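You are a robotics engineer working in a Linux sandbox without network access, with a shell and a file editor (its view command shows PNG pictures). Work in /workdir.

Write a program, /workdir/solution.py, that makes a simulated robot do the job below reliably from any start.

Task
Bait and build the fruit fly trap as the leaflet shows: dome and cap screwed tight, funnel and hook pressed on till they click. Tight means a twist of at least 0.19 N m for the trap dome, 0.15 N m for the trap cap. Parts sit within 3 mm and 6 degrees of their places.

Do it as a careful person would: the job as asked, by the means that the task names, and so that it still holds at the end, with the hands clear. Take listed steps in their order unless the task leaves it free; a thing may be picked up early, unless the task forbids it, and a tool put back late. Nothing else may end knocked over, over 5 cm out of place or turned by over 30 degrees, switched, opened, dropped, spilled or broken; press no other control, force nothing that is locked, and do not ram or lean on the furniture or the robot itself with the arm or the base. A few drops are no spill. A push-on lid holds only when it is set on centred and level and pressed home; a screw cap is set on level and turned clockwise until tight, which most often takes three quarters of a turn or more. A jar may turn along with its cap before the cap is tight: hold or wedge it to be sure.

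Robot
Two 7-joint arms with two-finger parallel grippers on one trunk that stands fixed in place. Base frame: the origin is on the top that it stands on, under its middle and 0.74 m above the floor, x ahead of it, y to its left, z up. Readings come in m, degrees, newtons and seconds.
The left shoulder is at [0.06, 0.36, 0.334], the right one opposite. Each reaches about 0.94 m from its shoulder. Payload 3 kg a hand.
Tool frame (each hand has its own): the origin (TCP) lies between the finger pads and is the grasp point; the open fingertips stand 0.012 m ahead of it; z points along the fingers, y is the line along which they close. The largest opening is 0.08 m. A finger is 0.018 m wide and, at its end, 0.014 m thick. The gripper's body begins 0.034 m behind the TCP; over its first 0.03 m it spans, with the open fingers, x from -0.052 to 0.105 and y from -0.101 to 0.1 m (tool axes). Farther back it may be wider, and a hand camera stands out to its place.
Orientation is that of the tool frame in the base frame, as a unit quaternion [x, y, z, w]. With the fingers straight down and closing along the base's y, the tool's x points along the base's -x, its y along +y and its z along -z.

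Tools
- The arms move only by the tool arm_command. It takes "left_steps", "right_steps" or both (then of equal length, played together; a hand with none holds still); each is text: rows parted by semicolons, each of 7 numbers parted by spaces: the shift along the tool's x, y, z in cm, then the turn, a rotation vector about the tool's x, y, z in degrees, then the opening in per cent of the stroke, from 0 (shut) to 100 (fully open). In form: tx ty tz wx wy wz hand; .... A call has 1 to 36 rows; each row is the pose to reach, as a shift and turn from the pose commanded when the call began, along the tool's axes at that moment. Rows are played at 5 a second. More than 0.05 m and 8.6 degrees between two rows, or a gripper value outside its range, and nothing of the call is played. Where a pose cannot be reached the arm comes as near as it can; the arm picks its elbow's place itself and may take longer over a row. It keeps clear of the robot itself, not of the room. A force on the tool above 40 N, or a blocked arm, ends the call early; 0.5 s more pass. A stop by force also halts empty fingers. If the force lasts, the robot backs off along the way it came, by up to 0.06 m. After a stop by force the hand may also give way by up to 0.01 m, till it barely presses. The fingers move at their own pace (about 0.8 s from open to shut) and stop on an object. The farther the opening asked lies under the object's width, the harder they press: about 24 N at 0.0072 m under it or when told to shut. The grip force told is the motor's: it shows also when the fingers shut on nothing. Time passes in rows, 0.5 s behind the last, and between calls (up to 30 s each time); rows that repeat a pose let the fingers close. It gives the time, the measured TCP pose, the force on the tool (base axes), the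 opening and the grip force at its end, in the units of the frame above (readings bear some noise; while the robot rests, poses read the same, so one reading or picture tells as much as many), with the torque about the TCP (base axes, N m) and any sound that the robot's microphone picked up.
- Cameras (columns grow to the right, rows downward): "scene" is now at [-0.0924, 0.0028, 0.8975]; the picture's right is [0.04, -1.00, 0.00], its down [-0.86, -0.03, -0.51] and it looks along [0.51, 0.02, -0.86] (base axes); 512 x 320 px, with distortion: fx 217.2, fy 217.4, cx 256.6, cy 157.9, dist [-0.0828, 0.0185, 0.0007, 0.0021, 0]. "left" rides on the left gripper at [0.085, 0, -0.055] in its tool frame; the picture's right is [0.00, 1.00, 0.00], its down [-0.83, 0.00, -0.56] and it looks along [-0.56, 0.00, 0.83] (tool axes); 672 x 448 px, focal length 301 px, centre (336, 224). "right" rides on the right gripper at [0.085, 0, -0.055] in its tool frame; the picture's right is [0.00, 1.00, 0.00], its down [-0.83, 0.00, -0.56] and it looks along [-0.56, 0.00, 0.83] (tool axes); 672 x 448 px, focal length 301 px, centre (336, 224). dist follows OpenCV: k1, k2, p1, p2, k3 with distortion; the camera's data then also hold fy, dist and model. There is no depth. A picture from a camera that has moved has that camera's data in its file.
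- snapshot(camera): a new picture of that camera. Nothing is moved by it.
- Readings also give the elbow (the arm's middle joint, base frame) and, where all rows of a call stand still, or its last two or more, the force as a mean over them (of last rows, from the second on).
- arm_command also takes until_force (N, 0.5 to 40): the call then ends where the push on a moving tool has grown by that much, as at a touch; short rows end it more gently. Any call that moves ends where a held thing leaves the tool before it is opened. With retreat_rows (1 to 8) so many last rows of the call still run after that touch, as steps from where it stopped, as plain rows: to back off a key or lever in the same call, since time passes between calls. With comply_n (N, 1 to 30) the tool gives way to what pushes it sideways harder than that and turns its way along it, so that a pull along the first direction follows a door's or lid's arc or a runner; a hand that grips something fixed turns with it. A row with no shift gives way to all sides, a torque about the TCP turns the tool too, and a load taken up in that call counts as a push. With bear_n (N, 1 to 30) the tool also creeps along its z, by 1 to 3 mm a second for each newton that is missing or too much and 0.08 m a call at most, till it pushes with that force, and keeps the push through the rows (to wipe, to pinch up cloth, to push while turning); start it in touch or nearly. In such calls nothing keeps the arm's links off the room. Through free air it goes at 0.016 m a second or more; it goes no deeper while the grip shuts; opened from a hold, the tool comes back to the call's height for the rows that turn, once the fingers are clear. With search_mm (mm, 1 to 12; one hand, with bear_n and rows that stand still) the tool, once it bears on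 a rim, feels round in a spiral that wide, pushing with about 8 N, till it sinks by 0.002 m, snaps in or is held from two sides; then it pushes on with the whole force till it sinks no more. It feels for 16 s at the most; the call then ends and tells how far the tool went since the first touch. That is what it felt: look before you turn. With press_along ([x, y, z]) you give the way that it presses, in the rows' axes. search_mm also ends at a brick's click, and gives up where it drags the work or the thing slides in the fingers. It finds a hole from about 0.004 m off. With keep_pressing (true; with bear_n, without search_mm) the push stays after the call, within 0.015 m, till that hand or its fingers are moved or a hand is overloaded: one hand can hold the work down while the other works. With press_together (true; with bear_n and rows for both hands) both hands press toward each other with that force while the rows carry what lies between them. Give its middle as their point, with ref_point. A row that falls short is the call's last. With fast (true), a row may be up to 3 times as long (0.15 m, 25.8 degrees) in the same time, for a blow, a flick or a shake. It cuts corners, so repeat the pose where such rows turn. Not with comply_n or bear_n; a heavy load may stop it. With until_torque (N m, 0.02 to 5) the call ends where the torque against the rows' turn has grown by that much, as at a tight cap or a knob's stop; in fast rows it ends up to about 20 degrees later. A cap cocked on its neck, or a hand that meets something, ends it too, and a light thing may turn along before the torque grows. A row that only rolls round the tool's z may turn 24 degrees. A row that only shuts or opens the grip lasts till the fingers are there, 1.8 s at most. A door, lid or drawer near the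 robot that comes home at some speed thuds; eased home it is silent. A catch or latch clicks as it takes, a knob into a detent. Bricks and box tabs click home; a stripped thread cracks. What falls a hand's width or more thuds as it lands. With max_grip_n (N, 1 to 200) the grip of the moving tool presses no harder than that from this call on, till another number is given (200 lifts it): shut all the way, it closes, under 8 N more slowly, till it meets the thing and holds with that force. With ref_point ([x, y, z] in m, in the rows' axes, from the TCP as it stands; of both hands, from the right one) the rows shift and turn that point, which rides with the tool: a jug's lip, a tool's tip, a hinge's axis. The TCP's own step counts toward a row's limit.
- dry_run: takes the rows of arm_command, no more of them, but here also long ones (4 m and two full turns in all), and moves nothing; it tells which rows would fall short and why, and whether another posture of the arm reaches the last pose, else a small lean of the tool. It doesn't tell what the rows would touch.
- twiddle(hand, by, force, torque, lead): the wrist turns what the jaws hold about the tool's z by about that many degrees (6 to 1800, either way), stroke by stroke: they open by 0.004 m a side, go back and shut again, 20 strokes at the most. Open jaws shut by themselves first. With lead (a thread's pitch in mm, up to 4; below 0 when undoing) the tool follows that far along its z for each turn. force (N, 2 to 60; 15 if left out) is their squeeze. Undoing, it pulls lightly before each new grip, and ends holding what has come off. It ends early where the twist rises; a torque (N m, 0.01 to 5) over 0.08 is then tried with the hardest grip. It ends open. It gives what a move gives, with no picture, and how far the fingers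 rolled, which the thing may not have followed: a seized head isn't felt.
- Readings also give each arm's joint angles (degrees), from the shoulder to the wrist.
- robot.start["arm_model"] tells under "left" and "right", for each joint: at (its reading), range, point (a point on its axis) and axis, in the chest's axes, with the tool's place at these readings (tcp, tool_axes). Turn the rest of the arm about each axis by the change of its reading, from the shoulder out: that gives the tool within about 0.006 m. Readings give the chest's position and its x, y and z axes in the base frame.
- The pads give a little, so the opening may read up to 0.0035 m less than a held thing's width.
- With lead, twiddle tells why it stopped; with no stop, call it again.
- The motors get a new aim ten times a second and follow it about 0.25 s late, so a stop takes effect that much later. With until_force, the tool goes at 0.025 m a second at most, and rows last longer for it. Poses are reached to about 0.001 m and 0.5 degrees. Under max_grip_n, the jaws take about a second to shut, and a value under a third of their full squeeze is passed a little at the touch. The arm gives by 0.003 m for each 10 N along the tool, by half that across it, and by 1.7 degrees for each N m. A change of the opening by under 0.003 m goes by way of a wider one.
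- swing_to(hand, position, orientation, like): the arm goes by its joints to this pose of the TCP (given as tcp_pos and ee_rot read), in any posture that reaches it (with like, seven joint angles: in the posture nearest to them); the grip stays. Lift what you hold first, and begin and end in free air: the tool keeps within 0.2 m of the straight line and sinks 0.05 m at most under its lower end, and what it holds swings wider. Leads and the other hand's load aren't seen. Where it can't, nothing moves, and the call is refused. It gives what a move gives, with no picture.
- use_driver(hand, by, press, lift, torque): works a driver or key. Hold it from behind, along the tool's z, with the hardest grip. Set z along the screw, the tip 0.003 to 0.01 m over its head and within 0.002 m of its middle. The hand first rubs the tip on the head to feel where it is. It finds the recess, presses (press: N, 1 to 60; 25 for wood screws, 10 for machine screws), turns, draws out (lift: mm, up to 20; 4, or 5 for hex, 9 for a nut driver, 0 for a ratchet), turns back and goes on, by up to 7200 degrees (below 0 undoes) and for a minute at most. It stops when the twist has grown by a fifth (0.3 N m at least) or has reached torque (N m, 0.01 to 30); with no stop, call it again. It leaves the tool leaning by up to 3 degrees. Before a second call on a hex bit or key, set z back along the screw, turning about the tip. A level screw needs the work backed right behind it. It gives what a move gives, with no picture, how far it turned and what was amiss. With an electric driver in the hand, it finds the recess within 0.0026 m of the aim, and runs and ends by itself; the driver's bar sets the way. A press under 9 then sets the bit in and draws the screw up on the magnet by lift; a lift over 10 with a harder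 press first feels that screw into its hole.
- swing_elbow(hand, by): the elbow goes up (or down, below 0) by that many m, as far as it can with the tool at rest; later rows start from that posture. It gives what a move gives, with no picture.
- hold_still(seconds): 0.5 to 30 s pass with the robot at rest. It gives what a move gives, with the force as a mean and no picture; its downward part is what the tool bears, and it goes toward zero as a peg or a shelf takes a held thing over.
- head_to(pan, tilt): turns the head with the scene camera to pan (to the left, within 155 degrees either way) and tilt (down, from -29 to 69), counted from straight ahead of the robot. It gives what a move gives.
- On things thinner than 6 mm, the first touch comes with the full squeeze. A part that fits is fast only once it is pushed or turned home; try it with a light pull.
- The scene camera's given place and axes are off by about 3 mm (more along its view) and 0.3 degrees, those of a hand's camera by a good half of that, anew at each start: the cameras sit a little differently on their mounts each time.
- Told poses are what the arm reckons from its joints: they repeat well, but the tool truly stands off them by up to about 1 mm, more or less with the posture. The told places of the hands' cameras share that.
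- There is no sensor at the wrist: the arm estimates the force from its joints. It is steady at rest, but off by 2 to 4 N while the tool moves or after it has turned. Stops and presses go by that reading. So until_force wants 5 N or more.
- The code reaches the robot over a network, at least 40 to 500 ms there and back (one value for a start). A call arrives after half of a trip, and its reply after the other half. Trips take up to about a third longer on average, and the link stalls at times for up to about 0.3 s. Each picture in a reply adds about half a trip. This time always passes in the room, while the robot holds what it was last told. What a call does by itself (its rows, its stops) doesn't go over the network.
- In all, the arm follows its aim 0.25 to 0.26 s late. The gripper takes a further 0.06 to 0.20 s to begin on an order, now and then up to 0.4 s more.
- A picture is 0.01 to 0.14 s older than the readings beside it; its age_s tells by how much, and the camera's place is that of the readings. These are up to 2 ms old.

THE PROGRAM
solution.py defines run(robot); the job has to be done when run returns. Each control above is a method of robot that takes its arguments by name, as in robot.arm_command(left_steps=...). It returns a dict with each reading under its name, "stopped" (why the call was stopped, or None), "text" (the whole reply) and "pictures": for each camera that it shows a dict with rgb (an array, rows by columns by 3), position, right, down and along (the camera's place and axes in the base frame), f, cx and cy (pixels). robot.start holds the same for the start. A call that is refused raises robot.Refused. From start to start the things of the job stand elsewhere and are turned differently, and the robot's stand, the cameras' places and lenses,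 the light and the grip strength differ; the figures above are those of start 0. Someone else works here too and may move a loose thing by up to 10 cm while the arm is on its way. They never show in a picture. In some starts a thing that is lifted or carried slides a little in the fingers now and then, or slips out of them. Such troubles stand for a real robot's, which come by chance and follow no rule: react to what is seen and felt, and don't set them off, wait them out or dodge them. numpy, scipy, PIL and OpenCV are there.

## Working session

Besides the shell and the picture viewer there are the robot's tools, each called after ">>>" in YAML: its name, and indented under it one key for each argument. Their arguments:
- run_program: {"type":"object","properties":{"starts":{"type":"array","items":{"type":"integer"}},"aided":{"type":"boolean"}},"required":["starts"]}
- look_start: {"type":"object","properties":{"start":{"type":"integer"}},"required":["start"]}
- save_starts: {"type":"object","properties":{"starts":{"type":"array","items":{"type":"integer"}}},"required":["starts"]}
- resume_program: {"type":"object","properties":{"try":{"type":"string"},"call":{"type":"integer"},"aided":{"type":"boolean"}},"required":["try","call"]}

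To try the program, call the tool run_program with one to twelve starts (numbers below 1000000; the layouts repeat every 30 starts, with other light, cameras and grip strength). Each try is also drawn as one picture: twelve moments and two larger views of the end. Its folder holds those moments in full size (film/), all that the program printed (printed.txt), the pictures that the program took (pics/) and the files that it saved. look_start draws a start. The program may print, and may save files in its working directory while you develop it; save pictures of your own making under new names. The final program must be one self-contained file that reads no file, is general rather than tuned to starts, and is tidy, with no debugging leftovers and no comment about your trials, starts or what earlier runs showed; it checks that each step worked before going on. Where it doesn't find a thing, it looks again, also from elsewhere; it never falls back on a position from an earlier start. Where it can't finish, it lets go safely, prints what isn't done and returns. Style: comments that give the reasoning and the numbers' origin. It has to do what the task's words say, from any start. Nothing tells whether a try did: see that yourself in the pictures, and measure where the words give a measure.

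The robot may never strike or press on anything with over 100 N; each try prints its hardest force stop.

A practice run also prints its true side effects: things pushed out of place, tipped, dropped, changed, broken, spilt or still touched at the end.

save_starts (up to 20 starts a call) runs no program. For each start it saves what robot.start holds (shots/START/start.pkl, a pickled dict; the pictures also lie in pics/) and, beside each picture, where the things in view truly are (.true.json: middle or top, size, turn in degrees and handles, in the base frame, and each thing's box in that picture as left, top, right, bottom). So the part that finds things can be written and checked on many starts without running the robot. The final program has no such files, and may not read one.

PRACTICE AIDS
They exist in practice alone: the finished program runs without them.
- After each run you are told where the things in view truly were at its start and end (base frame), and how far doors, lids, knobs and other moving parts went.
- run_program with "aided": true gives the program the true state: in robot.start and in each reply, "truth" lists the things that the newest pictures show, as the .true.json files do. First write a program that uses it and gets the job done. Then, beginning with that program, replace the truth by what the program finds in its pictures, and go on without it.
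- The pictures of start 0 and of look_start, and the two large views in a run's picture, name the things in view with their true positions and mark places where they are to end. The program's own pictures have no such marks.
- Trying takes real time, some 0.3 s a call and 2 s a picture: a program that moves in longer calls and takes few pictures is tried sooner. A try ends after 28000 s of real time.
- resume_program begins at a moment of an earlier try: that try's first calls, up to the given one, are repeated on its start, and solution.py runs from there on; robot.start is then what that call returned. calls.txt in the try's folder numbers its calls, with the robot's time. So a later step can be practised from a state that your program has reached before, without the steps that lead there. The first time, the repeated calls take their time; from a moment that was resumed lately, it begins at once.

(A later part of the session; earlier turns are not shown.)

```bash
cd /workdir && ls && ls dev runs && cat dev/base.py && cat dev/a1.py
```

```text
dev
pics
runs
shots
solution.py
start0
dev:
a1.py
base.py
e1.py
e2.py
e3.py
e4.py
e5.py
e6.py
e7.py
e8.py
ev.py
last.sh
mont.py
prof.py

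runs:
002_start0
003_start9
004_start0
005_start0
006_start0
007_start0
008_start0
009_start0
010_start1
010_start2
010_start3
010_start4
010_start5
010_start6
011_start1
012_start2
012_start3
012_start4
012_start5
012_start6
012_start7
012_start8
012_start9
import numpy as np, cv2, pickle, json
from scipy.spatial.transform import Rotation as Rot
DOWN = np.diag([-1., 1., -1.])
def rz(d): return Rot.from_euler('z', d, degrees=True).as_matrix()
def ry(d): return Rot.from_euler('y', d, degrees=True).as_matrix()
def rx(d): return Rot.from_euler('x', d, degrees=True).as_matrix()
CAM = np.array([0.085, 0, -0.055]); ALONG = np.array([-0.5618, 0, 0.8273])
class B:
    def __init__(s, robot):
        s.r = robot; s.last = dict(robot.start)
        s.open = {h: (100 if s.last[h+'_finger_force'] < 3 else 0) for h in ('left','right')}
        for h in ('left','right'):
            if s.last[h+'_finger_force'] < 3: s.open[h] = min(100, s.last[h+'_finger_gap']/0.0008)
        s.cmd = {h: (s.pos(h), s.rot(h)) for h in ('left','right')}
    def note(s, r, tag=''):
        s.last.update(r); return r
    def pos(s, h): return np.array(s.last[h+'_tcp_pos'])
    def rot(s, h): return Rot.from_quat(s.last[h+'_ee_rot']).as_matrix()
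    def show(s, h, tag, r=None):
        r = r or s.last
        extra = [l for l in r['text'].split('\n') if not l.startswith(('left_','right_','chest','head','t:'))]
        print(tag, 't', r['t'], 'p', r[h+'_tcp_pos'], 'F', r[h+'_wrist_force'], 'T', r[h+'_torque'], 'gap', r[h+'_finger_gap'], 'gf', r[h+'_finger_force'], 'q', r[h+'_joint angles'], [e[:170] for e in extra if 'joints allow' not in e])
    def truth(s, *names):
        for t in s.last.get('truth', []) if isinstance(s.last.get('truth'), list) else s.last.get('truth', {}).get('things', []):
            if any(n in t['name'] for n in names): print('   TRUE', {k: v for k, v in t.items() if k != 'box'})
    def rows(s, h, rows, **kw):
        txt = '; '.join(' '.join('%.4f' % v for v in row) for row in rows)
        s.open[h] = rows[-1][6]
        r = s.note(s.r.arm_command(**{h+'_steps': txt}, **kw))
        p0, R0 = s.cmd[h]
        if r['stopped'] or 'bear_n' in kw or 'out of reach' in r['text']: s.sync(h)
        else: s.cmd[h] = (p0 + R0 @ np.array(rows[-1][:3])/100, R0 @ Rot.from_rotvec(rows[-1][3:6], degrees=True).as_matrix())
        return r
    def sync(s, h): s.cmd[h] = (s.pos(h), s.rot(h))
    def go(s, h, p, R=None, op=None, step=0.04, turn=8, **kw):
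        op = s.open[h] if op is None else op
        while True:
            p0, R0 = s.cmd[h]
            R1 = R0 if R is None else R
            d = R0.T @ (np.array(p) - p0); w = Rot.from_matrix(R0.T @ R1).as_rotvec(degrees=True)
            n = int(max(1, np.ceil(np.linalg.norm(d)/step), np.ceil(np.linalg.norm(w)/turn)))
            r = s.rows(h, [[*(d*100*k/n), *(w*k/n), op] for k in range(1, min(n, 36)+1)], **kw)
            if n <= 36 or r['stopped']: return r
    def grip(s, h, op, **kw):
        return s.rows(h, [[0,0,0,0,0,0,op]], **kw)
    def look(s, h, target, dist, R):
        c = np.array(target) - dist * (R @ ALONG)
        return s.go(h, c - R @ CAM, R)
    def snap(s, cam):
        return s.note(s.r.snapshot(camera=cam))['pictures'][cam]
    def err(s, h, p, R):
        return np.round((s.pos(h)-p)*1000,1), np.round(Rot.from_matrix(s.rot(h) @ R.T).as_rotvec(degrees=True),2)
    def fine(s, h, p, R, op=None, n=3, v=False, **kw):
        for k in range(n):
            r = s.go(h, p, R, op, **kw); e = s.err(h, p, R)
            if v: print('   err', *e)
            if np.abs(e[0]).max() <= 0.3 and np.abs(e[1]).max() < 0.4: break
            if k < n-1: s.cmd[h] = (s.cmd[h][0] + 0.0005*e[0], Rot.from_rotvec(e[1]*0.5, degrees=True).as_matrix() @ s.cmd[h][1])
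        return r
NAMES = dict(bowl='trap bowl', funnel='entry funnel', tablet='yeast tablet', dome='trap dome', basket='lure basket', stick='lure stick', cap='trap cap', hook='hanging hook')
class A(B):
    T = None
    def note(s, r, tag=''):
        s.last.update(r)
        if s.T is None: s.T = {}; s.log = []
        for t in r.get('truth', []):
            for k, n in NAMES.items():
                if t['name'] == n: s.T[k] = dict(t, t=s.last['t'])
        ex = [l[:150] for l in r['text'].split('head pan')[-1].split('\n')[1:] if 'as much as was asked' not in l and 'torque grew' not in l]
        if ex: print('      !', s.last['t'], ex)
        return r
    def sv(s, h, tag):
        pic = dict(s.snap(h)); pic['png'] = cv2.imencode('.png', pic.pop('rgb'))[1]
        s.log.append(dict(tag=tag, hand=h, pic=pic, truth=dict(s.T), read={k: v for k, v in s.last.items() if k not in ('pictures', 'truth', 'arm_model')}))
    def c(s, n): return np.array(s.T[n]['centre'])
    def rel(s, h, n, tag):
        t = s.T[n]; print('  ', n, tag, 't', s.last['t'], 'at', t['centre'], 'rel', np.round((s.c(n)-s.pos(h))*1000).astype(int), 'tilt', t['tilt'], 'yaw', t['yaw'], 'gap', s.last[h+'_finger_gap'], 'gf', s.last[h+'_finger_force'], '' if t['t']==s.last['t'] else 'STALE')
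PARK = dict(left=[0.40, 0.58, 0.33], right=[0.40, -0.58, 0.33])
def run(robot):
    b = A(robot); b.note(robot.start)
    try: job(b)
    finally: pickle.dump(b.log, open('log.pkl', 'wb'))
def job(b):
    for h, y in (('left', 0.27), ('right', -0.2)):
        p = b.pos(h); b.go(h, [p[0], p[1], 0.34]); b.go(h, [0.42, y, 0.34]); b.go(h, [0.40, y, 0.25], ry(20) @ DOWN); b.sv(h, 'survey')
    cur = ['left']
    b.go('right', PARK['right'], DOWN)
    def use(h):
        if cur[0] != h:
            o = cur[0]; p = b.pos(o); b.go(o, [p[0], p[1], 0.28], DOWN); b.go(o, [0.43, PARK[o][1]*0.5, 0.3], DOWN); b.go(o, PARK[o], DOWN); cur[0] = h
            b.go(h, [0.43, PARK[h][1]*0.5, 0.3], DOWN)
    for h in ('left', 'right'):
        use(h); c = b.c('bowl')
        for yaw, z, op in ((0, 0.13, 100), (-90 if h == 'left' else 90, 0.11, 50), (-160 if h == 'left' else 160, 0.11, 20), (0, 0.10, 100)):
            b.go(h, [c[0], c[1], z], rz(yaw) @ DOWN, op); b.sv(h, 'calib')
    spec = dict(funnel=(0.023, 0.026, 0.058), tablet=(0.0305, 0.015, 0.03), dome=(0.087, 0.05, 0.062), basket=(0.061, 0.1, 0.138), stick=(0.056, 0.115, 0.15), cap=(0.028, 0.128, 0.15), hook=(0.089, 0.1555, 0.166))
    for n, (gz, seat, entry) in spec.items():
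      for attempt in range(3):
        c = b.c(n)
        if b.T[n]['tilt'] > 8: print('TIPPED', n, b.T[n]); return
        h = min(('left', 'right'), key=lambda k: abs(np.hypot(c[0]-0.06, c[1]-(0.36 if k == 'left' else -0.36))-0.48)); use(h)
        R = ry(18) @ DOWN if n == 'tablet' else rz(b.T[n]['yaw']+180) @ DOWN if n == 'hook' else DOWN
        off = np.array([0.0065 if n == 'tablet' else 0, 0, 0])
        op = 50 if n in ('hook', 'tablet') else 90
        p = b.pos(h); b.go(h, [p[0], p[1], max(p[2], 0.2)], None, op)
        b.go(h, [c[0], c[1], 0.2], R, op, max_grip_n=15 if n == 'tablet' else 30)
        for k in range(4):
            c = b.c(n); g = np.array([c[0], c[1], gz]) + off
            b.go(h, g + [0, 0, 0.07], R); b.sv(h, n+' over')
            if np.linalg.norm(b.c(n)-c) > 0.003: b.rel(h, n, 'MOVED'); b.go(h, [c[0], c[1], 0.2], R); b.go(h, [*b.c(n)[:2], 0.2], R); continue
            b.fine(h, g, R, step=0.02, n=2); b.sv(h, n+' at')
            if np.linalg.norm(b.c(n)-c) < 0.003: break
            b.rel(h, n, 'MOVED LATE'); b.go(h, g + [0, 0, 0.1], R)
        b.grip(h, 0); b.sv(h, n+' grip'); b.rel(h, n, 'grip')
        foot = 0.010 if n == 'hook' else 0.008
        top = max(entry, 0.062)+0.02+gz-foot
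        b.go(h, g + [0, 0, 0.025], R, step=0.01); b.rel(h, n, 'lift'); b.go(h, [g[0], g[1], top], R); b.sv(h, n+' lifted'); b.rel(h, n, 'lifted')
        tg = lambda: b.c('bowl')[:2] + ([-0.036, 0] if n == 'tablet' else 0)
        if b.last[h+'_finger_gap'] > 0.002:
            b.go(h, [*(tg()+off[:2]), top], R); b.sv(h, n+' carried'); b.rel(h, n, 'carried')
        if b.last[h+'_finger_gap'] < 0.002 or np.linalg.norm(b.c(n)-b.pos(h)) > 0.07:
            p = b.pos(h); b.go(h, [p[0], p[1], 0.25], DOWN, 100); b.sv(h, n+' lost'); b.go(h, [0.40, p[1], 0.25], ry(20) @ DOWN); b.sv(h, n+' lost'); b.rel(h, n, 'LOST'); continue
        d = (b.pos(h)-b.c(n))[:2]
        if np.linalg.norm(d-off[:2]) < 0.0015: d = off[:2]
        hz = b.pos(h)[2]-b.T[n]['foot_top_z'][0]
        xy = tg()+d
        if n in ('dome', 'cap'):
            R = rz(40 if h == 'left' else 170) @ DOWN
        b.fine(h, [*xy, (0.04 if n == 'funnel' else entry)+0.004+hz], R); b.sv(h, n+' near'); b.rel(h, n, 'near')
        r = b.go(h, [*xy, seat+hz-(0.006 if n in ('funnel', 'hook') else 0)], R, step=0.002, until_force=14 if n in ('funnel', 'hook') else 7); b.rel(h, n, 'down')
        if n in ('dome', 'cap'):
            tot = 0
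            for k in range(8):
                R0 = b.rot(h)
                r = b.rows(h, [[0,0,0,0,0,10*j,0] for j in range(1, 17)], bear_n=5, until_torque=0.4)
                tot += Rot.from_matrix(R0.T @ b.rot(h)).as_rotvec(degrees=True)[2]
                rs = [b.rows(h, [[0,0,0.002,0,0,2,0]]*3) for k in range(6)]; tq = [x[h+'_torque'][2] for x in rs]; tot += 12
                print('   turned', round(tot), bool(r['stopped']), tq, b.last[h+'_wrist_force'], b.pos(h)[2], b.c(n), b.T[n]['yaw'])
                if np.mean(tq[2:]) > 0.3: break
                b.grip(h, 80); b.go(h, b.cmd[h][0], R); b.grip(h, 0)
            b.rel(h, n, 'screwed')
        b.sv(h, n+' in')
        if n == 'tablet': b.grip(h, 25.7); b.rows(h, [[0,0,-k,0,0,0,25.7] for k in (0.5, 1, 2, 3, 4)])
        else: b.grip(h, 58 if n == 'funnel' else 80)
        p = b.pos(h); b.go(h, [p[0], p[1], max(0.1, p[2]+0.04)], step=0.02); b.go(h, [*(b.c('bowl')[:2]+[0.02*(n == 'tablet'), 0]), max(0.11, p[2]+0.05)], ry(25*(n == 'tablet')) @ DOWN, 100)
        b.sv(h, n+' after'); b.rel(h, n, 'after'); break
    print({k: (t['centre'], t['tilt']) for k, t in b.T.items()}); print(' '*1500)
```

```bash
cd /workdir && cat dev/mont.py dev/prof.py dev/ev.py dev/last.sh; ls shots/0 shots/0/pics; cat shots/0/pics/*scene*.true.json | head -150
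```

```text
import sys, pickle, numpy as np, cv2
def load(f):
    if f.endswith('.pkl'): return pickle.load(open(f,'rb'))['rgb'][:,:,::-1]
    return cv2.imread(f)
def mont(fs, out, cols=3, crop=None, sc=1, rot=True):
    ims=[]
    for f in fs:
        im=load(f)
        if crop: im=im[crop[1]:crop[3],crop[0]:crop[2]]
        if rot: im=im[::-1,::-1]
        im=cv2.resize(np.ascontiguousarray(im),None,fx=sc,fy=sc,interpolation=cv2.INTER_CUBIC)
        cv2.putText(im,f.split('/')[-1],(3,14),0,0.5,(0,255,255),1); ims.append(im)
    while len(ims)%cols: ims.append(ims[0]*0)
    cv2.imwrite(out,np.vstack([np.hstack(ims[i:i+cols]) for i in range(0,len(ims),cols)]))
import pickle, numpy as np, cv2, sys
from scipy.ndimage import map_coordinates, maximum_filter
def proj(pic,P):
    d=P-pic['position']; z=d@pic['along']
    return np.stack([pic['cx']+pic['f']*(d@pic['right'])/z, pic['cy']+pic['f']*(d@pic['down'])/z],-1)
def side(pic,c,rmax,z0,z1,sc=8000):
    # image on the vertical plane through the axis, facing the camera
    v=np.array([c[0]-pic['position'][0],c[1]-pic['position'][1],0]); v/=np.linalg.norm(v); u=np.array([v[1],-v[0],0])
    r,z=np.meshgrid(np.arange(-rmax,rmax,1/sc),np.arange(z1,z0,-1/sc))
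    P=np.array([c[0],c[1],0])+r[...,None]*u+z[...,None]*np.array([0,0,1])
    uv=(proj(pic,P)-0.5).astype(np.float32)
    im=cv2.remap(pic['rgb'][:,:,::-1],uv[...,0],uv[...,1],cv2.INTER_CUBIC)
    im=(255*(im/255.)**0.6).astype(np.uint8)
    for zz in range(int(z0*1000)//5*5+5,int(z1*1000),5):
        y=int((z1-zz/1000)*sc); im[y,::4]=(0,255,255); cv2.putText(im,str(zz),(0,y),0,0.4,(255,255,255))
    for rr in range(-100,100,5):
        x=int((rr/1000+rmax)*sc)
        if 0<=x<im.shape[1]: im[::4,x]=(0,255,255); cv2.putText(im,str(rr),(x,10),0,0.4,(255,255,255))
    return im
def hough(pics,c,rmax,z0,z1):
    rs=np.arange(0.002,rmax,0.00025); zs=np.arange(z0,z1,0.0005); a=np.linspace(0,2*np.pi,90,endpoint=False)
    out=[]
    for pic in pics:
        im=cv2.GaussianBlur(np.log(pic['rgb'].astype(np.float32)+8),(0,0),0.5)
        R,Z,A=np.meshgrid(rs,zs,a,indexing='ij')
        P=np.stack([c[0]+R*np.cos(A),c[1]+R*np.sin(A),Z],-1); uv=proj(pic,P)-0.5
        t=np.roll(uv,-1,2)-np.roll(uv,1,2); n=np.stack([t[...,1],-t[...,0]],-1); n/=np.linalg.norm(n,axis=-1,keepdims=True)
        f=lambda q: cv2.remap(im,q[...,0].reshape(len(rs),-1).astype(np.float32),q[...,1].reshape(len(rs),-1).astype(np.float32),cv2.INTER_LINEAR).reshape(R.shape+(3,))
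        g=np.linalg.norm(f(uv+.5*n)-f(uv-.5*n),axis=-1)
        out.append(np.sqrt(g).mean(-1))
    H=np.prod(out,0)**(1/len(out))
    pk=np.argwhere((H==maximum_filter(H,5)))
    pk=sorted(pk,key=lambda p:-H[tuple(p)])[:12]
    return [(round(rs[i]*1000,2).item(),round(zs[j]*1000,1).item(),round(H[i,j].item(),2)) for i,j in pk]
if __name__=='__main__':
    d='runs/003_start9/'
    C=dict(bowl=(.345,.04,.07,.07),dome=(.385,.33,.06,.105),funnel=(.305,.2,.025,.05),tablet=(.405,.2,.015,.035),basket=(.305,-.11,.025,.065),stick=(.405,-.11,.02,.06),cap=(.325,-.21,.028,.055),hook=(.425,-.23,.025,.1))
    ims=[]
    for n,c in C.items():
        pics=[pickle.load(open(d+f'{n}_{k}.pkl','rb')) for k in range(3)]
        print(n,hough(pics,c,c[2],0.006,c[3]))
        if n not in('bowl','dome','tablet'): ims.append(side(pics[2],c,c[2],-0.005,0.1))
    cv2.imwrite('/tmp/a.png',np.hstack(ims))
import sys,re,numpy as np
for d in sys.argv[1:]:
    print('==',d); ref=None
    for l in open(d+'/printed.txt'):
        l=l.strip()
        m=re.match(r'(\w+) (\w+) t .* rel \[([^\]]*)\] tilt (\d+)',l)
        if m and m[2] in('grip','lift','lifted','carried','near','down'):
            v=np.array(m[3].split()+[m[4]],float)
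            if m[2]!='grip' and np.abs(v-ref).max()>1.5: print('   SHIFT from',ref,l)
            if m[2]=='grip' and m[1]=='funnel': print('   gf',l.split()[-1])
            ref=v
        elif m and m[2] in('after','screwed'): pass
        elif l.startswith('{'): print('  ',{k:(round(v[0][2]*1000),v[1]) for k,v in eval(l).items()})
        elif l and not l.endswith("['heard: snap']"): print('  ',l[:230])
#!/bin/bash
d=$(ls -d /workdir/runs/* | tail -1); echo $d
sed -E "s/,? ?\"(left|right) joints allow a turn[^\"]*\"//; s/ q \[[^]]*\]//; s/STOP None //; s/'size': \[[^]]*\], //" $d/printed.txt
shots/0:
pics
start.pkl

shots/0/pics:
000_left.json
000_left.png
000_left.true.json
000_right.json
000_right.png
000_right.true.json
000_scene.json
000_scene.png
000_scene.true.json
{"time_s": 0.0, "things": [{"name": "lure basket", "centre": [0.305, -0.11, 0.033], "size": [0.037, 0.037, 0.05], "yaw": -90.0, "tilt": 0, "foot_top_z": [0.008, 0.058], "box": [283, 178, 292, 188]}, {"name": "lure stick", "centre": [0.405, -0.11, 0.031], "size": [0.021, 0.021, 0.045], "yaw": -90.0, "tilt": 0, "foot_top_z": [0.008, 0.053], "box": [284, 159, 289, 167]}, {"name": "entry funnel", "centre": [0.305, 0.2, 0.026], "size": [0.041, 0.041, 0.036], "yaw": -90.0, "tilt": 0, "foot_top_z": [0.008, 0.044], "box": [212, 177, 222, 187]}, {"name": "trap dome", "centre": [0.385, 0.33, 0.052], "size": [0.112, 0.112, 0.088], "yaw": -90.0, "tilt": 0, "foot_top_z": [0.008, 0.096], "box": [178, 152, 204, 176]}, {"name": "trap cap", "centre": [0.325, -0.21, 0.027], "size": [0.045, 0.045, 0.038], "yaw": -90.0, "tilt": 0, "foot_top_z": [0.008, 0.046], "box": [303, 175, 314, 187]}, {"name": "hanging hook", "centre": [0.425, -0.23, 0.051], "size": [0.041, 0.014, 0.083], "yaw": -90.0, "tilt": 0, "foot_top_z": [0.01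, 0.093], "box": [310, 153, 319, 163]}, {"name": "fly trap leaflet", "centre": [0.645, 0.033, 0.133], "size": [0.42, 0.193, 0.265], "yaw": -90.0, "tilt": 0, "foot_top_z": [0.0, 0.265], "box": [210, 77, 306, 142]}, {"name": "orange t-shirt", "centre": [0.643, 0.674, 0.05], "corners": [[0.738, 0.573, 0.019], [0.723, 0.769, 0.009], [0.598, 0.791, 0.015], [0.556, 0.588, 0.074]], "top_z": 0.146, "own_corners": [[0.74, 0.632, 0.006], [0.709, 0.65, 0.005], [0.74, 0.714, 0.034], [0.739, 0.7, 0.008]], "lies_open": 0.12, "neck": [0.587, 0.695, 0.085], "box": [115, 101, 162, 130]}, {"name": "laundry tub", "centre": [0.639, 0.68, 0.04], "size": [0.29, 0.212, 0.08], "yaw": -90.0, "tilt": 0, "foot_top_z": [0.0, 0.08], "box": [110, 98, 169, 140]}, {"name": "trap bowl", "centre": [0.345, 0.04, 0.033], "size": [0.132, 0.11, 0.05], "yaw": -90.0, "tilt": 0, "foot_top_z": [0.008, 0.058], "box": [239, 161, 267, 187]}, {"name": "folded orange t-shirt", "centre": [0.343, 0.658, 0.029], "size": [0.286, 0.372, 0.02], "yaw": -89.0, "tilt": 0, "foot_top_z": [0.02, 0.039], "box": [95, 138, 158, 190]}]}
```

View /workdir/start0/pics/000_scene.png

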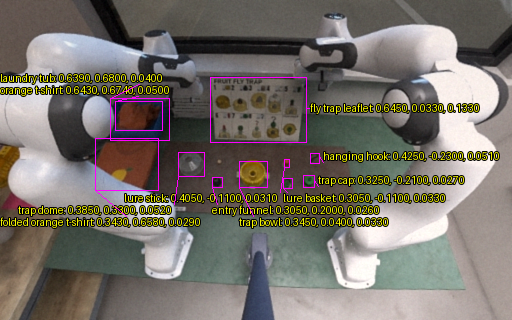

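```bash
cd /workdir && cat > dev/ds.py <<'EOF'
import pickle, glob, numpy as np, cv2
def load(run):
    L=pickle.load(open(run+'/log.pkl','rb'))
    for e in L:
        p=e['pic']; p['rgb']=cv2.imdecode(p['png'],1)
        for k in('position','right','down','along'): p[k]=np.array(p[k])
    return L
RUNS=['runs/011_start1']+['runs/012_start%d'%i for i in range(2,10)]
def grid(ims,cols,out,sc=1):
    ims=[cv2.resize(np.ascontiguousarray(i),None,fx=sc,fy=sc,interpolation=cv2.INTER_AREA if sc<1 else cv2.INTER_CUBIC) for i in ims]
    while len(ims)%cols: ims.append(ims[0]*0)
    cv2.imwrite(out,np.vstack([np.hstack(ims[i:i+cols]) for i in range(0,len(ims),cols)])[:,:,::-1])
EOF
python -c "
import sys; sys.path.insert(0,'dev')
from ds import *
ims=[]
for r in RUNS[:6]:
    L=load(r); ims+=[e['pic']['rgb'][::-1,::-1] for e in L if e['tag']=='survey']
grid(ims,4,'/tmp/a.png',0.72)
"
python - <<'EOF'
import json,glob
for s in range(20):
    t=json.load(open(f'/workdir/shots/{s}/pics/000_scene.true.json'))['things']
    print(s,[(x['name'][-6:],x['centre'][:2],x.get('yaw')) for x in t if x['name'] in('trap bowl','fly trap leaflet','trap cap')], [x['name'] for x in t if not any(k in x['name'] for k in('trap','lure','hook','funnel','tablet'))])
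EOF
```

```text
0 [('ap cap', [0.325, -0.21], -90.0), ('eaflet', [0.645, 0.033], -90.0), ('p bowl', [0.345, 0.04], -90.0)] ['orange t-shirt', 'laundry tub', 'folded orange t-shirt']
1 [('ap cap', [0.325, -0.21], -90.0), ('eaflet', [0.643, 0.047], -91.0), ('p bowl', [0.345, 0.04], -90.0)] ['orange t-shirt', 'folded orange t-shirt']
2 [('ap cap', [0.325, -0.21], -90.0), ('eaflet', [0.639, 0.041], -89.0), ('p bowl', [0.345, 0.04], -90.0)] ['orange t-shirt', 'laundry tub']
3 [('ap cap', [0.325, -0.21], -90.0), ('eaflet', [0.641, 0.025], -91.0), ('p bowl', [0.345, 0.04], -90.0)] []
4 [('ap cap', [0.325, -0.21], -90.0), ('eaflet', [0.641, 0.029], -89.0), ('p bowl', [0.345, 0.04], -90.0)] []
5 [('ap cap', [0.325, -0.21], -90.0), ('eaflet', [0.64, 0.02], -89.0), ('p bowl', [0.345, 0.04], -90.0)] []
6 [('ap cap', [0.325, -0.21], -90.0), ('eaflet', [0.646, 0.028], -90.0), ('p bowl', [0.345, 0.04], -90.0)] ['orange t-shirt', 'laundry tub']
7 [('ap cap', [0.325, -0.21], -90.0), ('eaflet', [0.639, 0.03], -89.0)] []
8 [('ap cap', [0.325, -0.21], -90.0), ('eaflet', [0.639, -0.022], -91.0), ('p bowl', [0.345, 0.04], -90.0)] []
9 [('ap cap', [0.325, -0.21], -90.0), ('eaflet', [0.648, 0.042], -90.0), ('p bowl', [0.345, 0.04], -90.0)] ['orange t-shirt', 'folded orange t-shirt', 'laundry tub']
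10 [('ap cap', [0.325, -0.21], -90.0), ('eaflet', [0.648, 0.002], -90.0), ('p bowl', [0.345, 0.04], -90.0)] ['orange t-shirt', 'laundry tub']
11 [('ap cap', [0.325, -0.21], -90.0), ('eaflet', [0.643, 0.043], -91.0), ('p bowl', [0.345, 0.04], -90.0)] []
12 [('ap cap', [0.325, -0.21], -90.0), ('eaflet', [0.639, 0.032], -91.0), ('p bowl', [0.345, 0.04], -90.0)] ['orange t-shirt']
13 [('ap cap', [0.325, -0.21], -90.0), ('eaflet', [0.639, 0.038], -90.0), ('p bowl', [0.345, 0.04], -90.0)] []
14 [('ap cap', [0.325, -0.21], -90.0), ('eaflet', [0.642, -0.051], -90.0)] []
15 [('ap cap', [0.325, -0.21], -90.0), ('eaflet', [0.645, 0.044], -90.0), ('p bowl', [0.345, 0.04], -90.0)] ['orange t-shirt', 'laundry tub']
16 [('ap cap', [0.325, -0.21], -90.0), ('eaflet', [0.644, 0.045], -92.0), ('p bowl', [0.345, 0.04], -90.0)] ['orange t-shirt']
17 [('ap cap', [0.325, -0.21], -90.0), ('eaflet', [0.641, 0.006], -88.0)] ['orange t-shirt']
18 [('ap cap', [0.325, -0.21], -90.0), ('eaflet', [0.644, 0.051], -91.0), ('p bowl', [0.345, 0.04], -90.0)] []
19 [('ap cap', [0.325, -0.21], -90.0), ('eaflet', [0.64, 0.01], -91.0), ('p bowl', [0.345, 0.04], -90.0)] ['orange t-shirt', 'laundry tub', 'folded orange t-shirt']
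```

View /tmp/a.png

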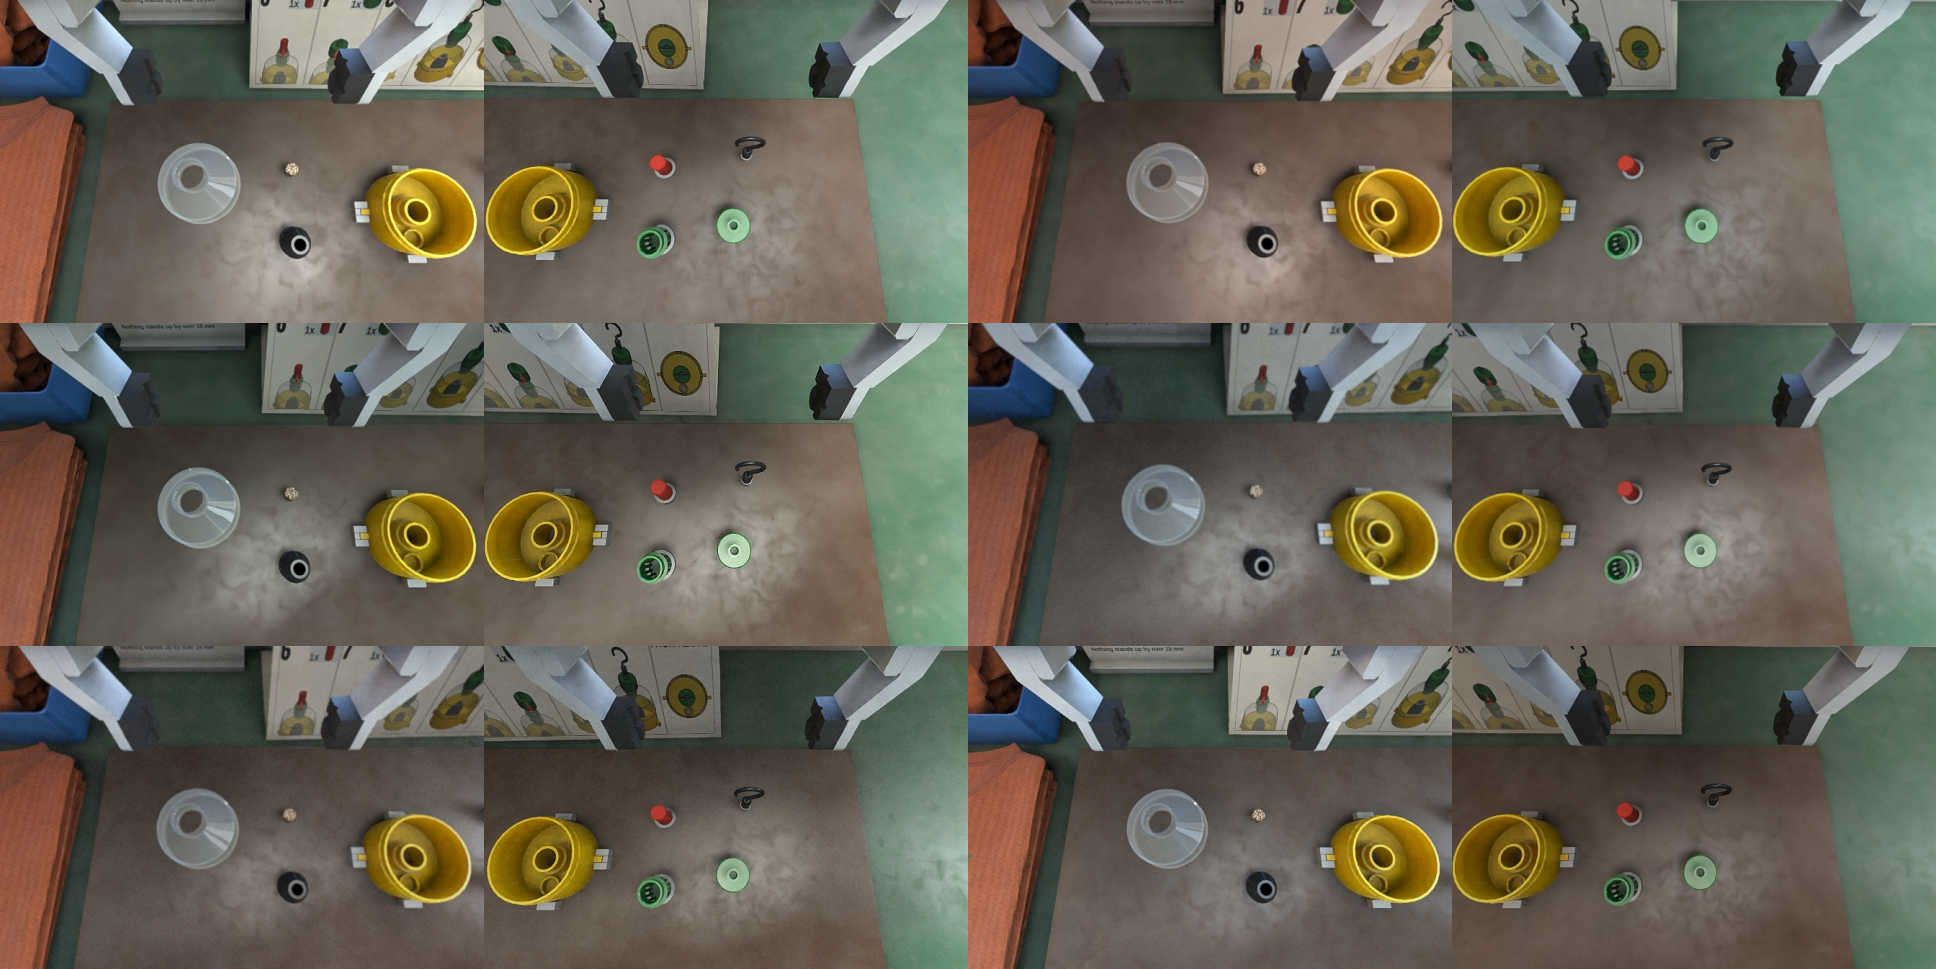

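```bash
cd /workdir && python -c "
import sys; sys.path.insert(0,'dev')
from ds import *
L=load(RUNS[5]); ims=[]
for n in 'funnel tablet dome basket stick cap hook'.split():
    for t in 'over at carried near after'.split():
        ims.append([e['pic']['rgb'][::-1,::-1] for e in L if e['tag']==n+' '+t][-1])
grid(ims,5,'/tmp/a.png',0.58)
"
```

```text
(no output)
```

View /tmp/a.png

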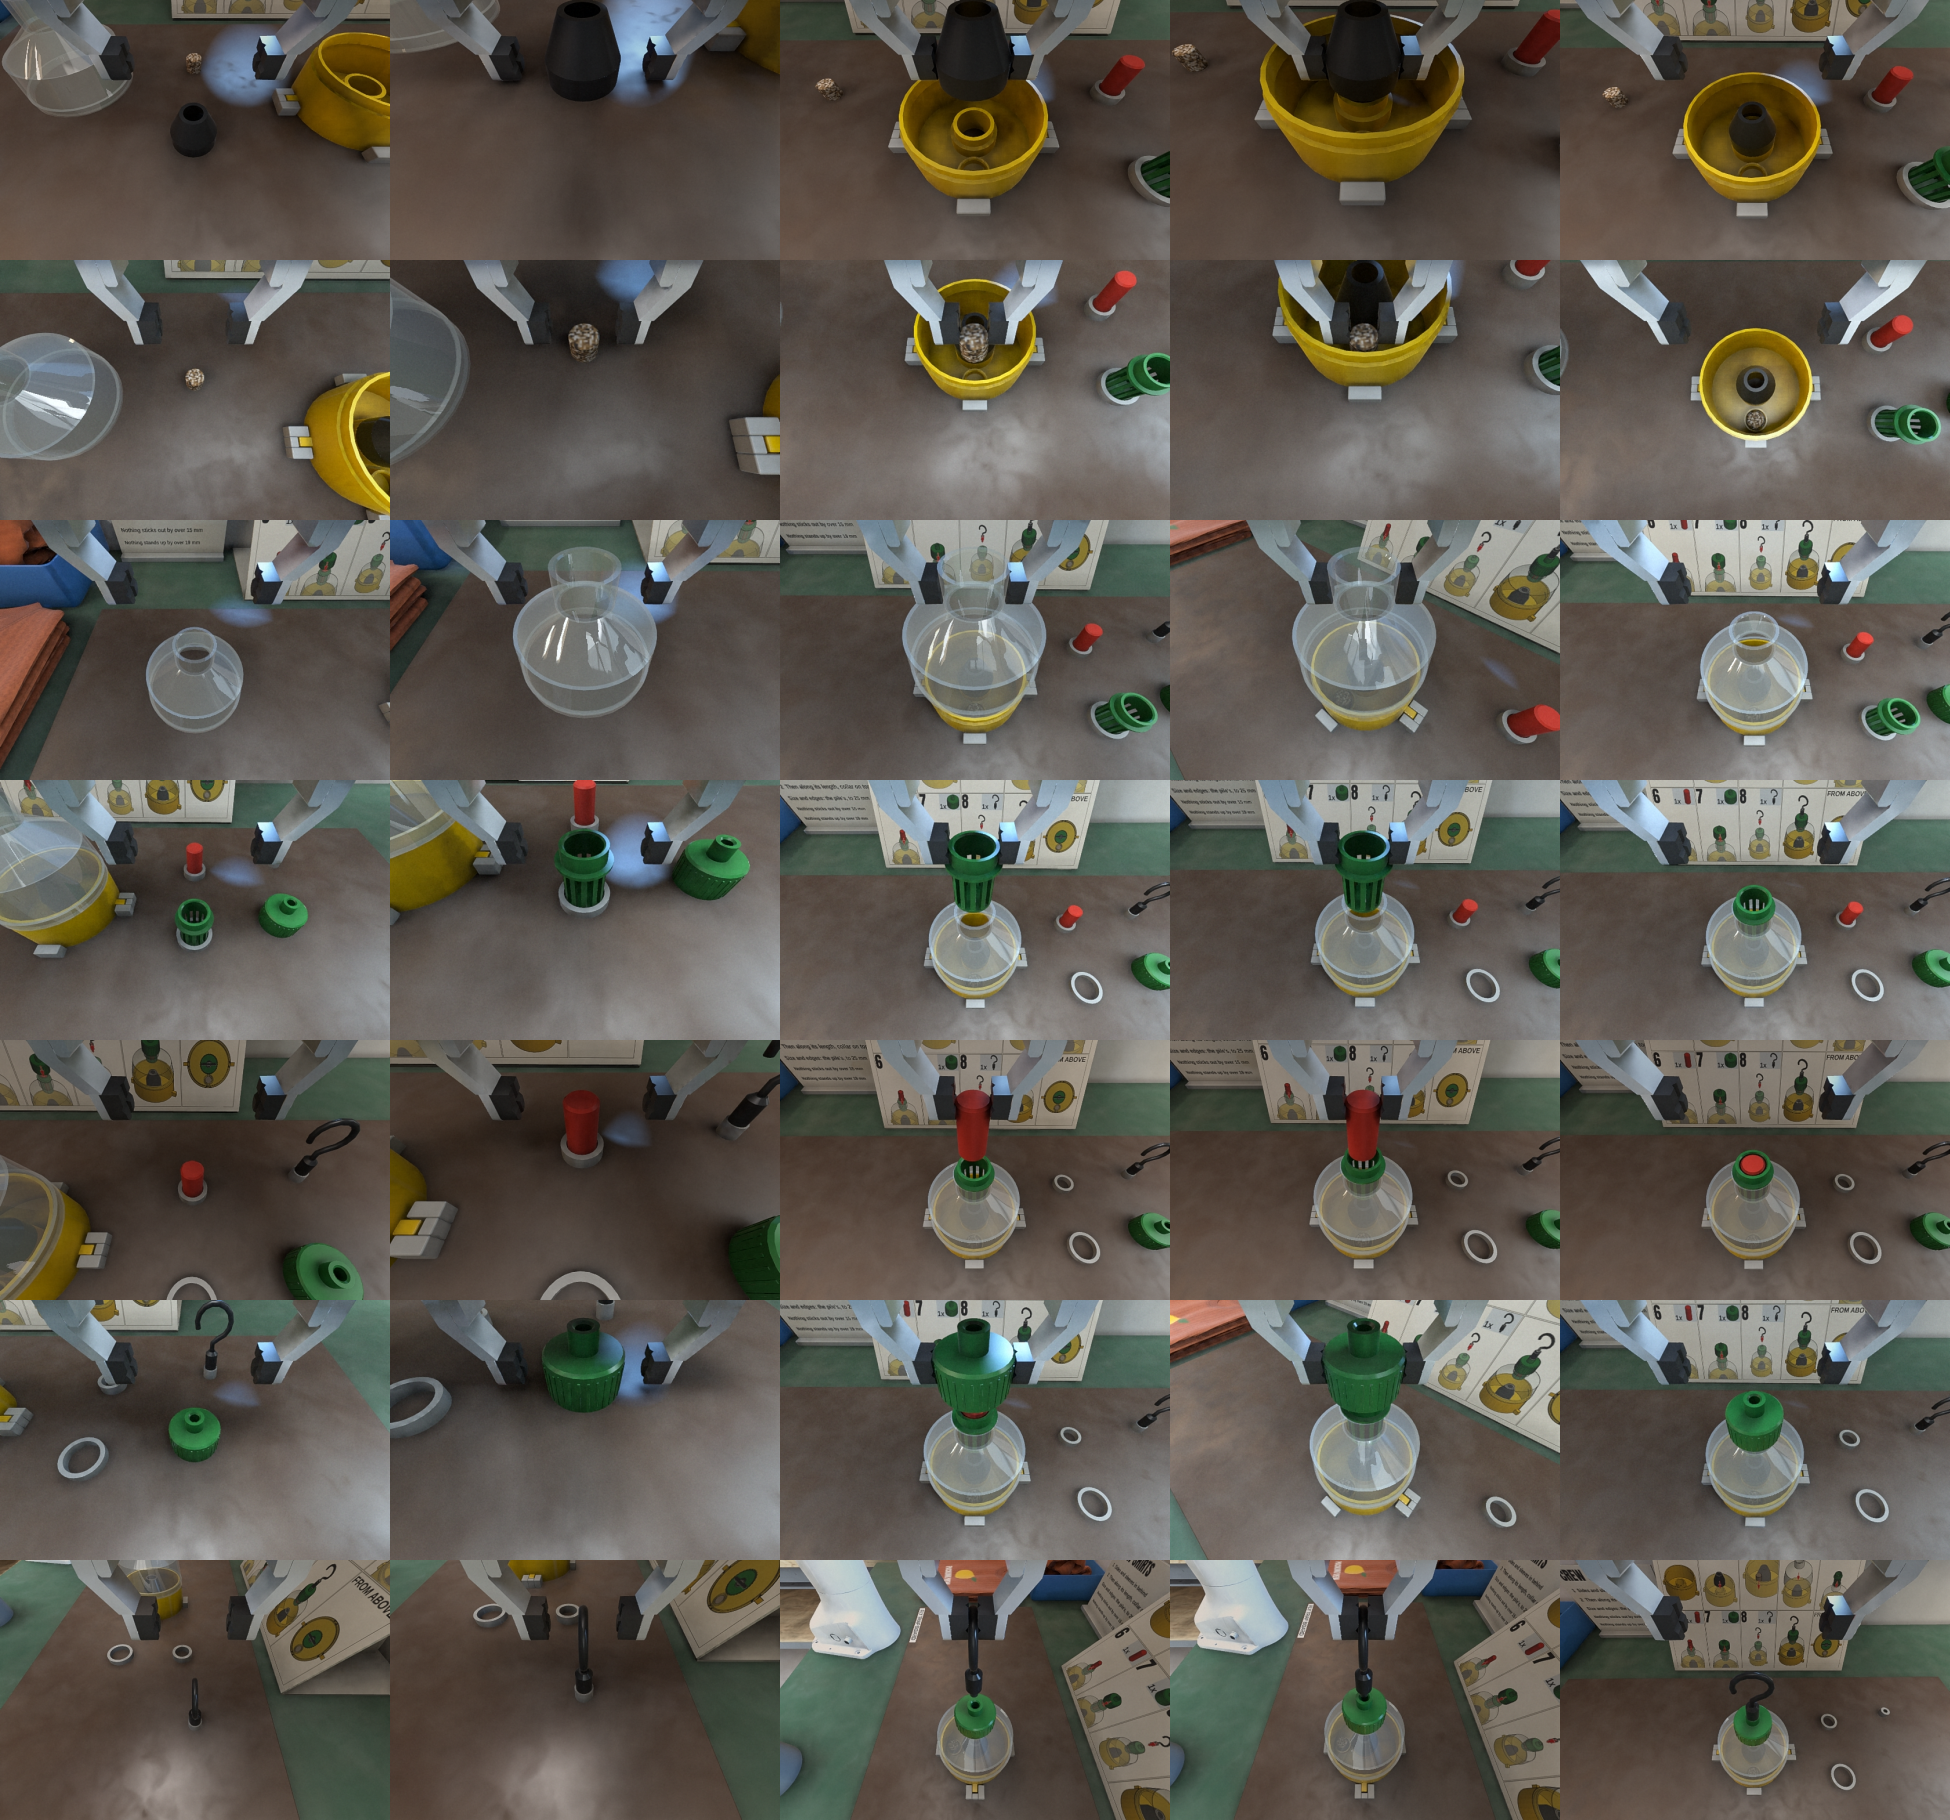

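```bash
cd /workdir && for s in 4 7 9; do echo == $s; grep -n "until_force" runs/012_start$s/calls.txt | cut -c1-60,200-0 2>/dev/null | head -0; grep "until_force" runs/012_start$s/calls.txt | sed -E 's/_steps.{20,}(until_force.{0,8})/ \1/' | cut -c1-100; done; head -3 runs/012_start7/calls.txt | cut -c1-200; grep -A12 "dome down" runs/012_start7/printed.txt | cut -c1-220
```

```text
== 4
== 7
== 9
1 0.8 s arm_command
2 2.6 s arm_command
3 3.8 s arm_command
   dome down t 124.4 at [0.345, 0.04, 0.097] rel [  0   0 -35] tilt 0 yaw -50.0 gap 0.0378 gf 27.8 
   turned 172 False [0.07, 0.05, -0.18, -0.29, -0.13, -0.09] [-1.5, 3.8, 2.1] 0.1302 [0.344 0.039 0.095] 138.0
      ! 146.8 ['stops so far: 1, the hardest at 40 N', 'stopped in row 12 (left hand): the force on the tool passed its limit at 40 N (the readings are from after the stop); the commanded pose is now the me']
      ! 148.8 ['stops so far: 1, the hardest at 40 N']
      ! 150.0 ['stops so far: 1, the hardest at 40 N']
      ! 151.2 ['stops so far: 1, the hardest at 40 N']
      ! 152.4 ['stops so far: 1, the hardest at 40 N']
      ! 153.6 ['stops so far: 1, the hardest at 40 N']
      ! 154.8 ['stops so far: 1, the hardest at 40 N']
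   turned 284 True [0.19, 0.11, 0.42, 0.79, 0.42, 0.51] [-3.5, 3.6, -1.2] 0.1293 [0.345 0.038 0.095] 40.0
   dome screwed t 154.8 at [0.345, 0.038, 0.095] rel [  0  -1 -34] tilt 1 yaw 40.0 gap 0.0371 gf 28.1 
      ! 156.2 ['stops so far: 1, the hardest at 40 N']
      ! 157.4 ['stops so far: 1, the hardest at 40 N']
```

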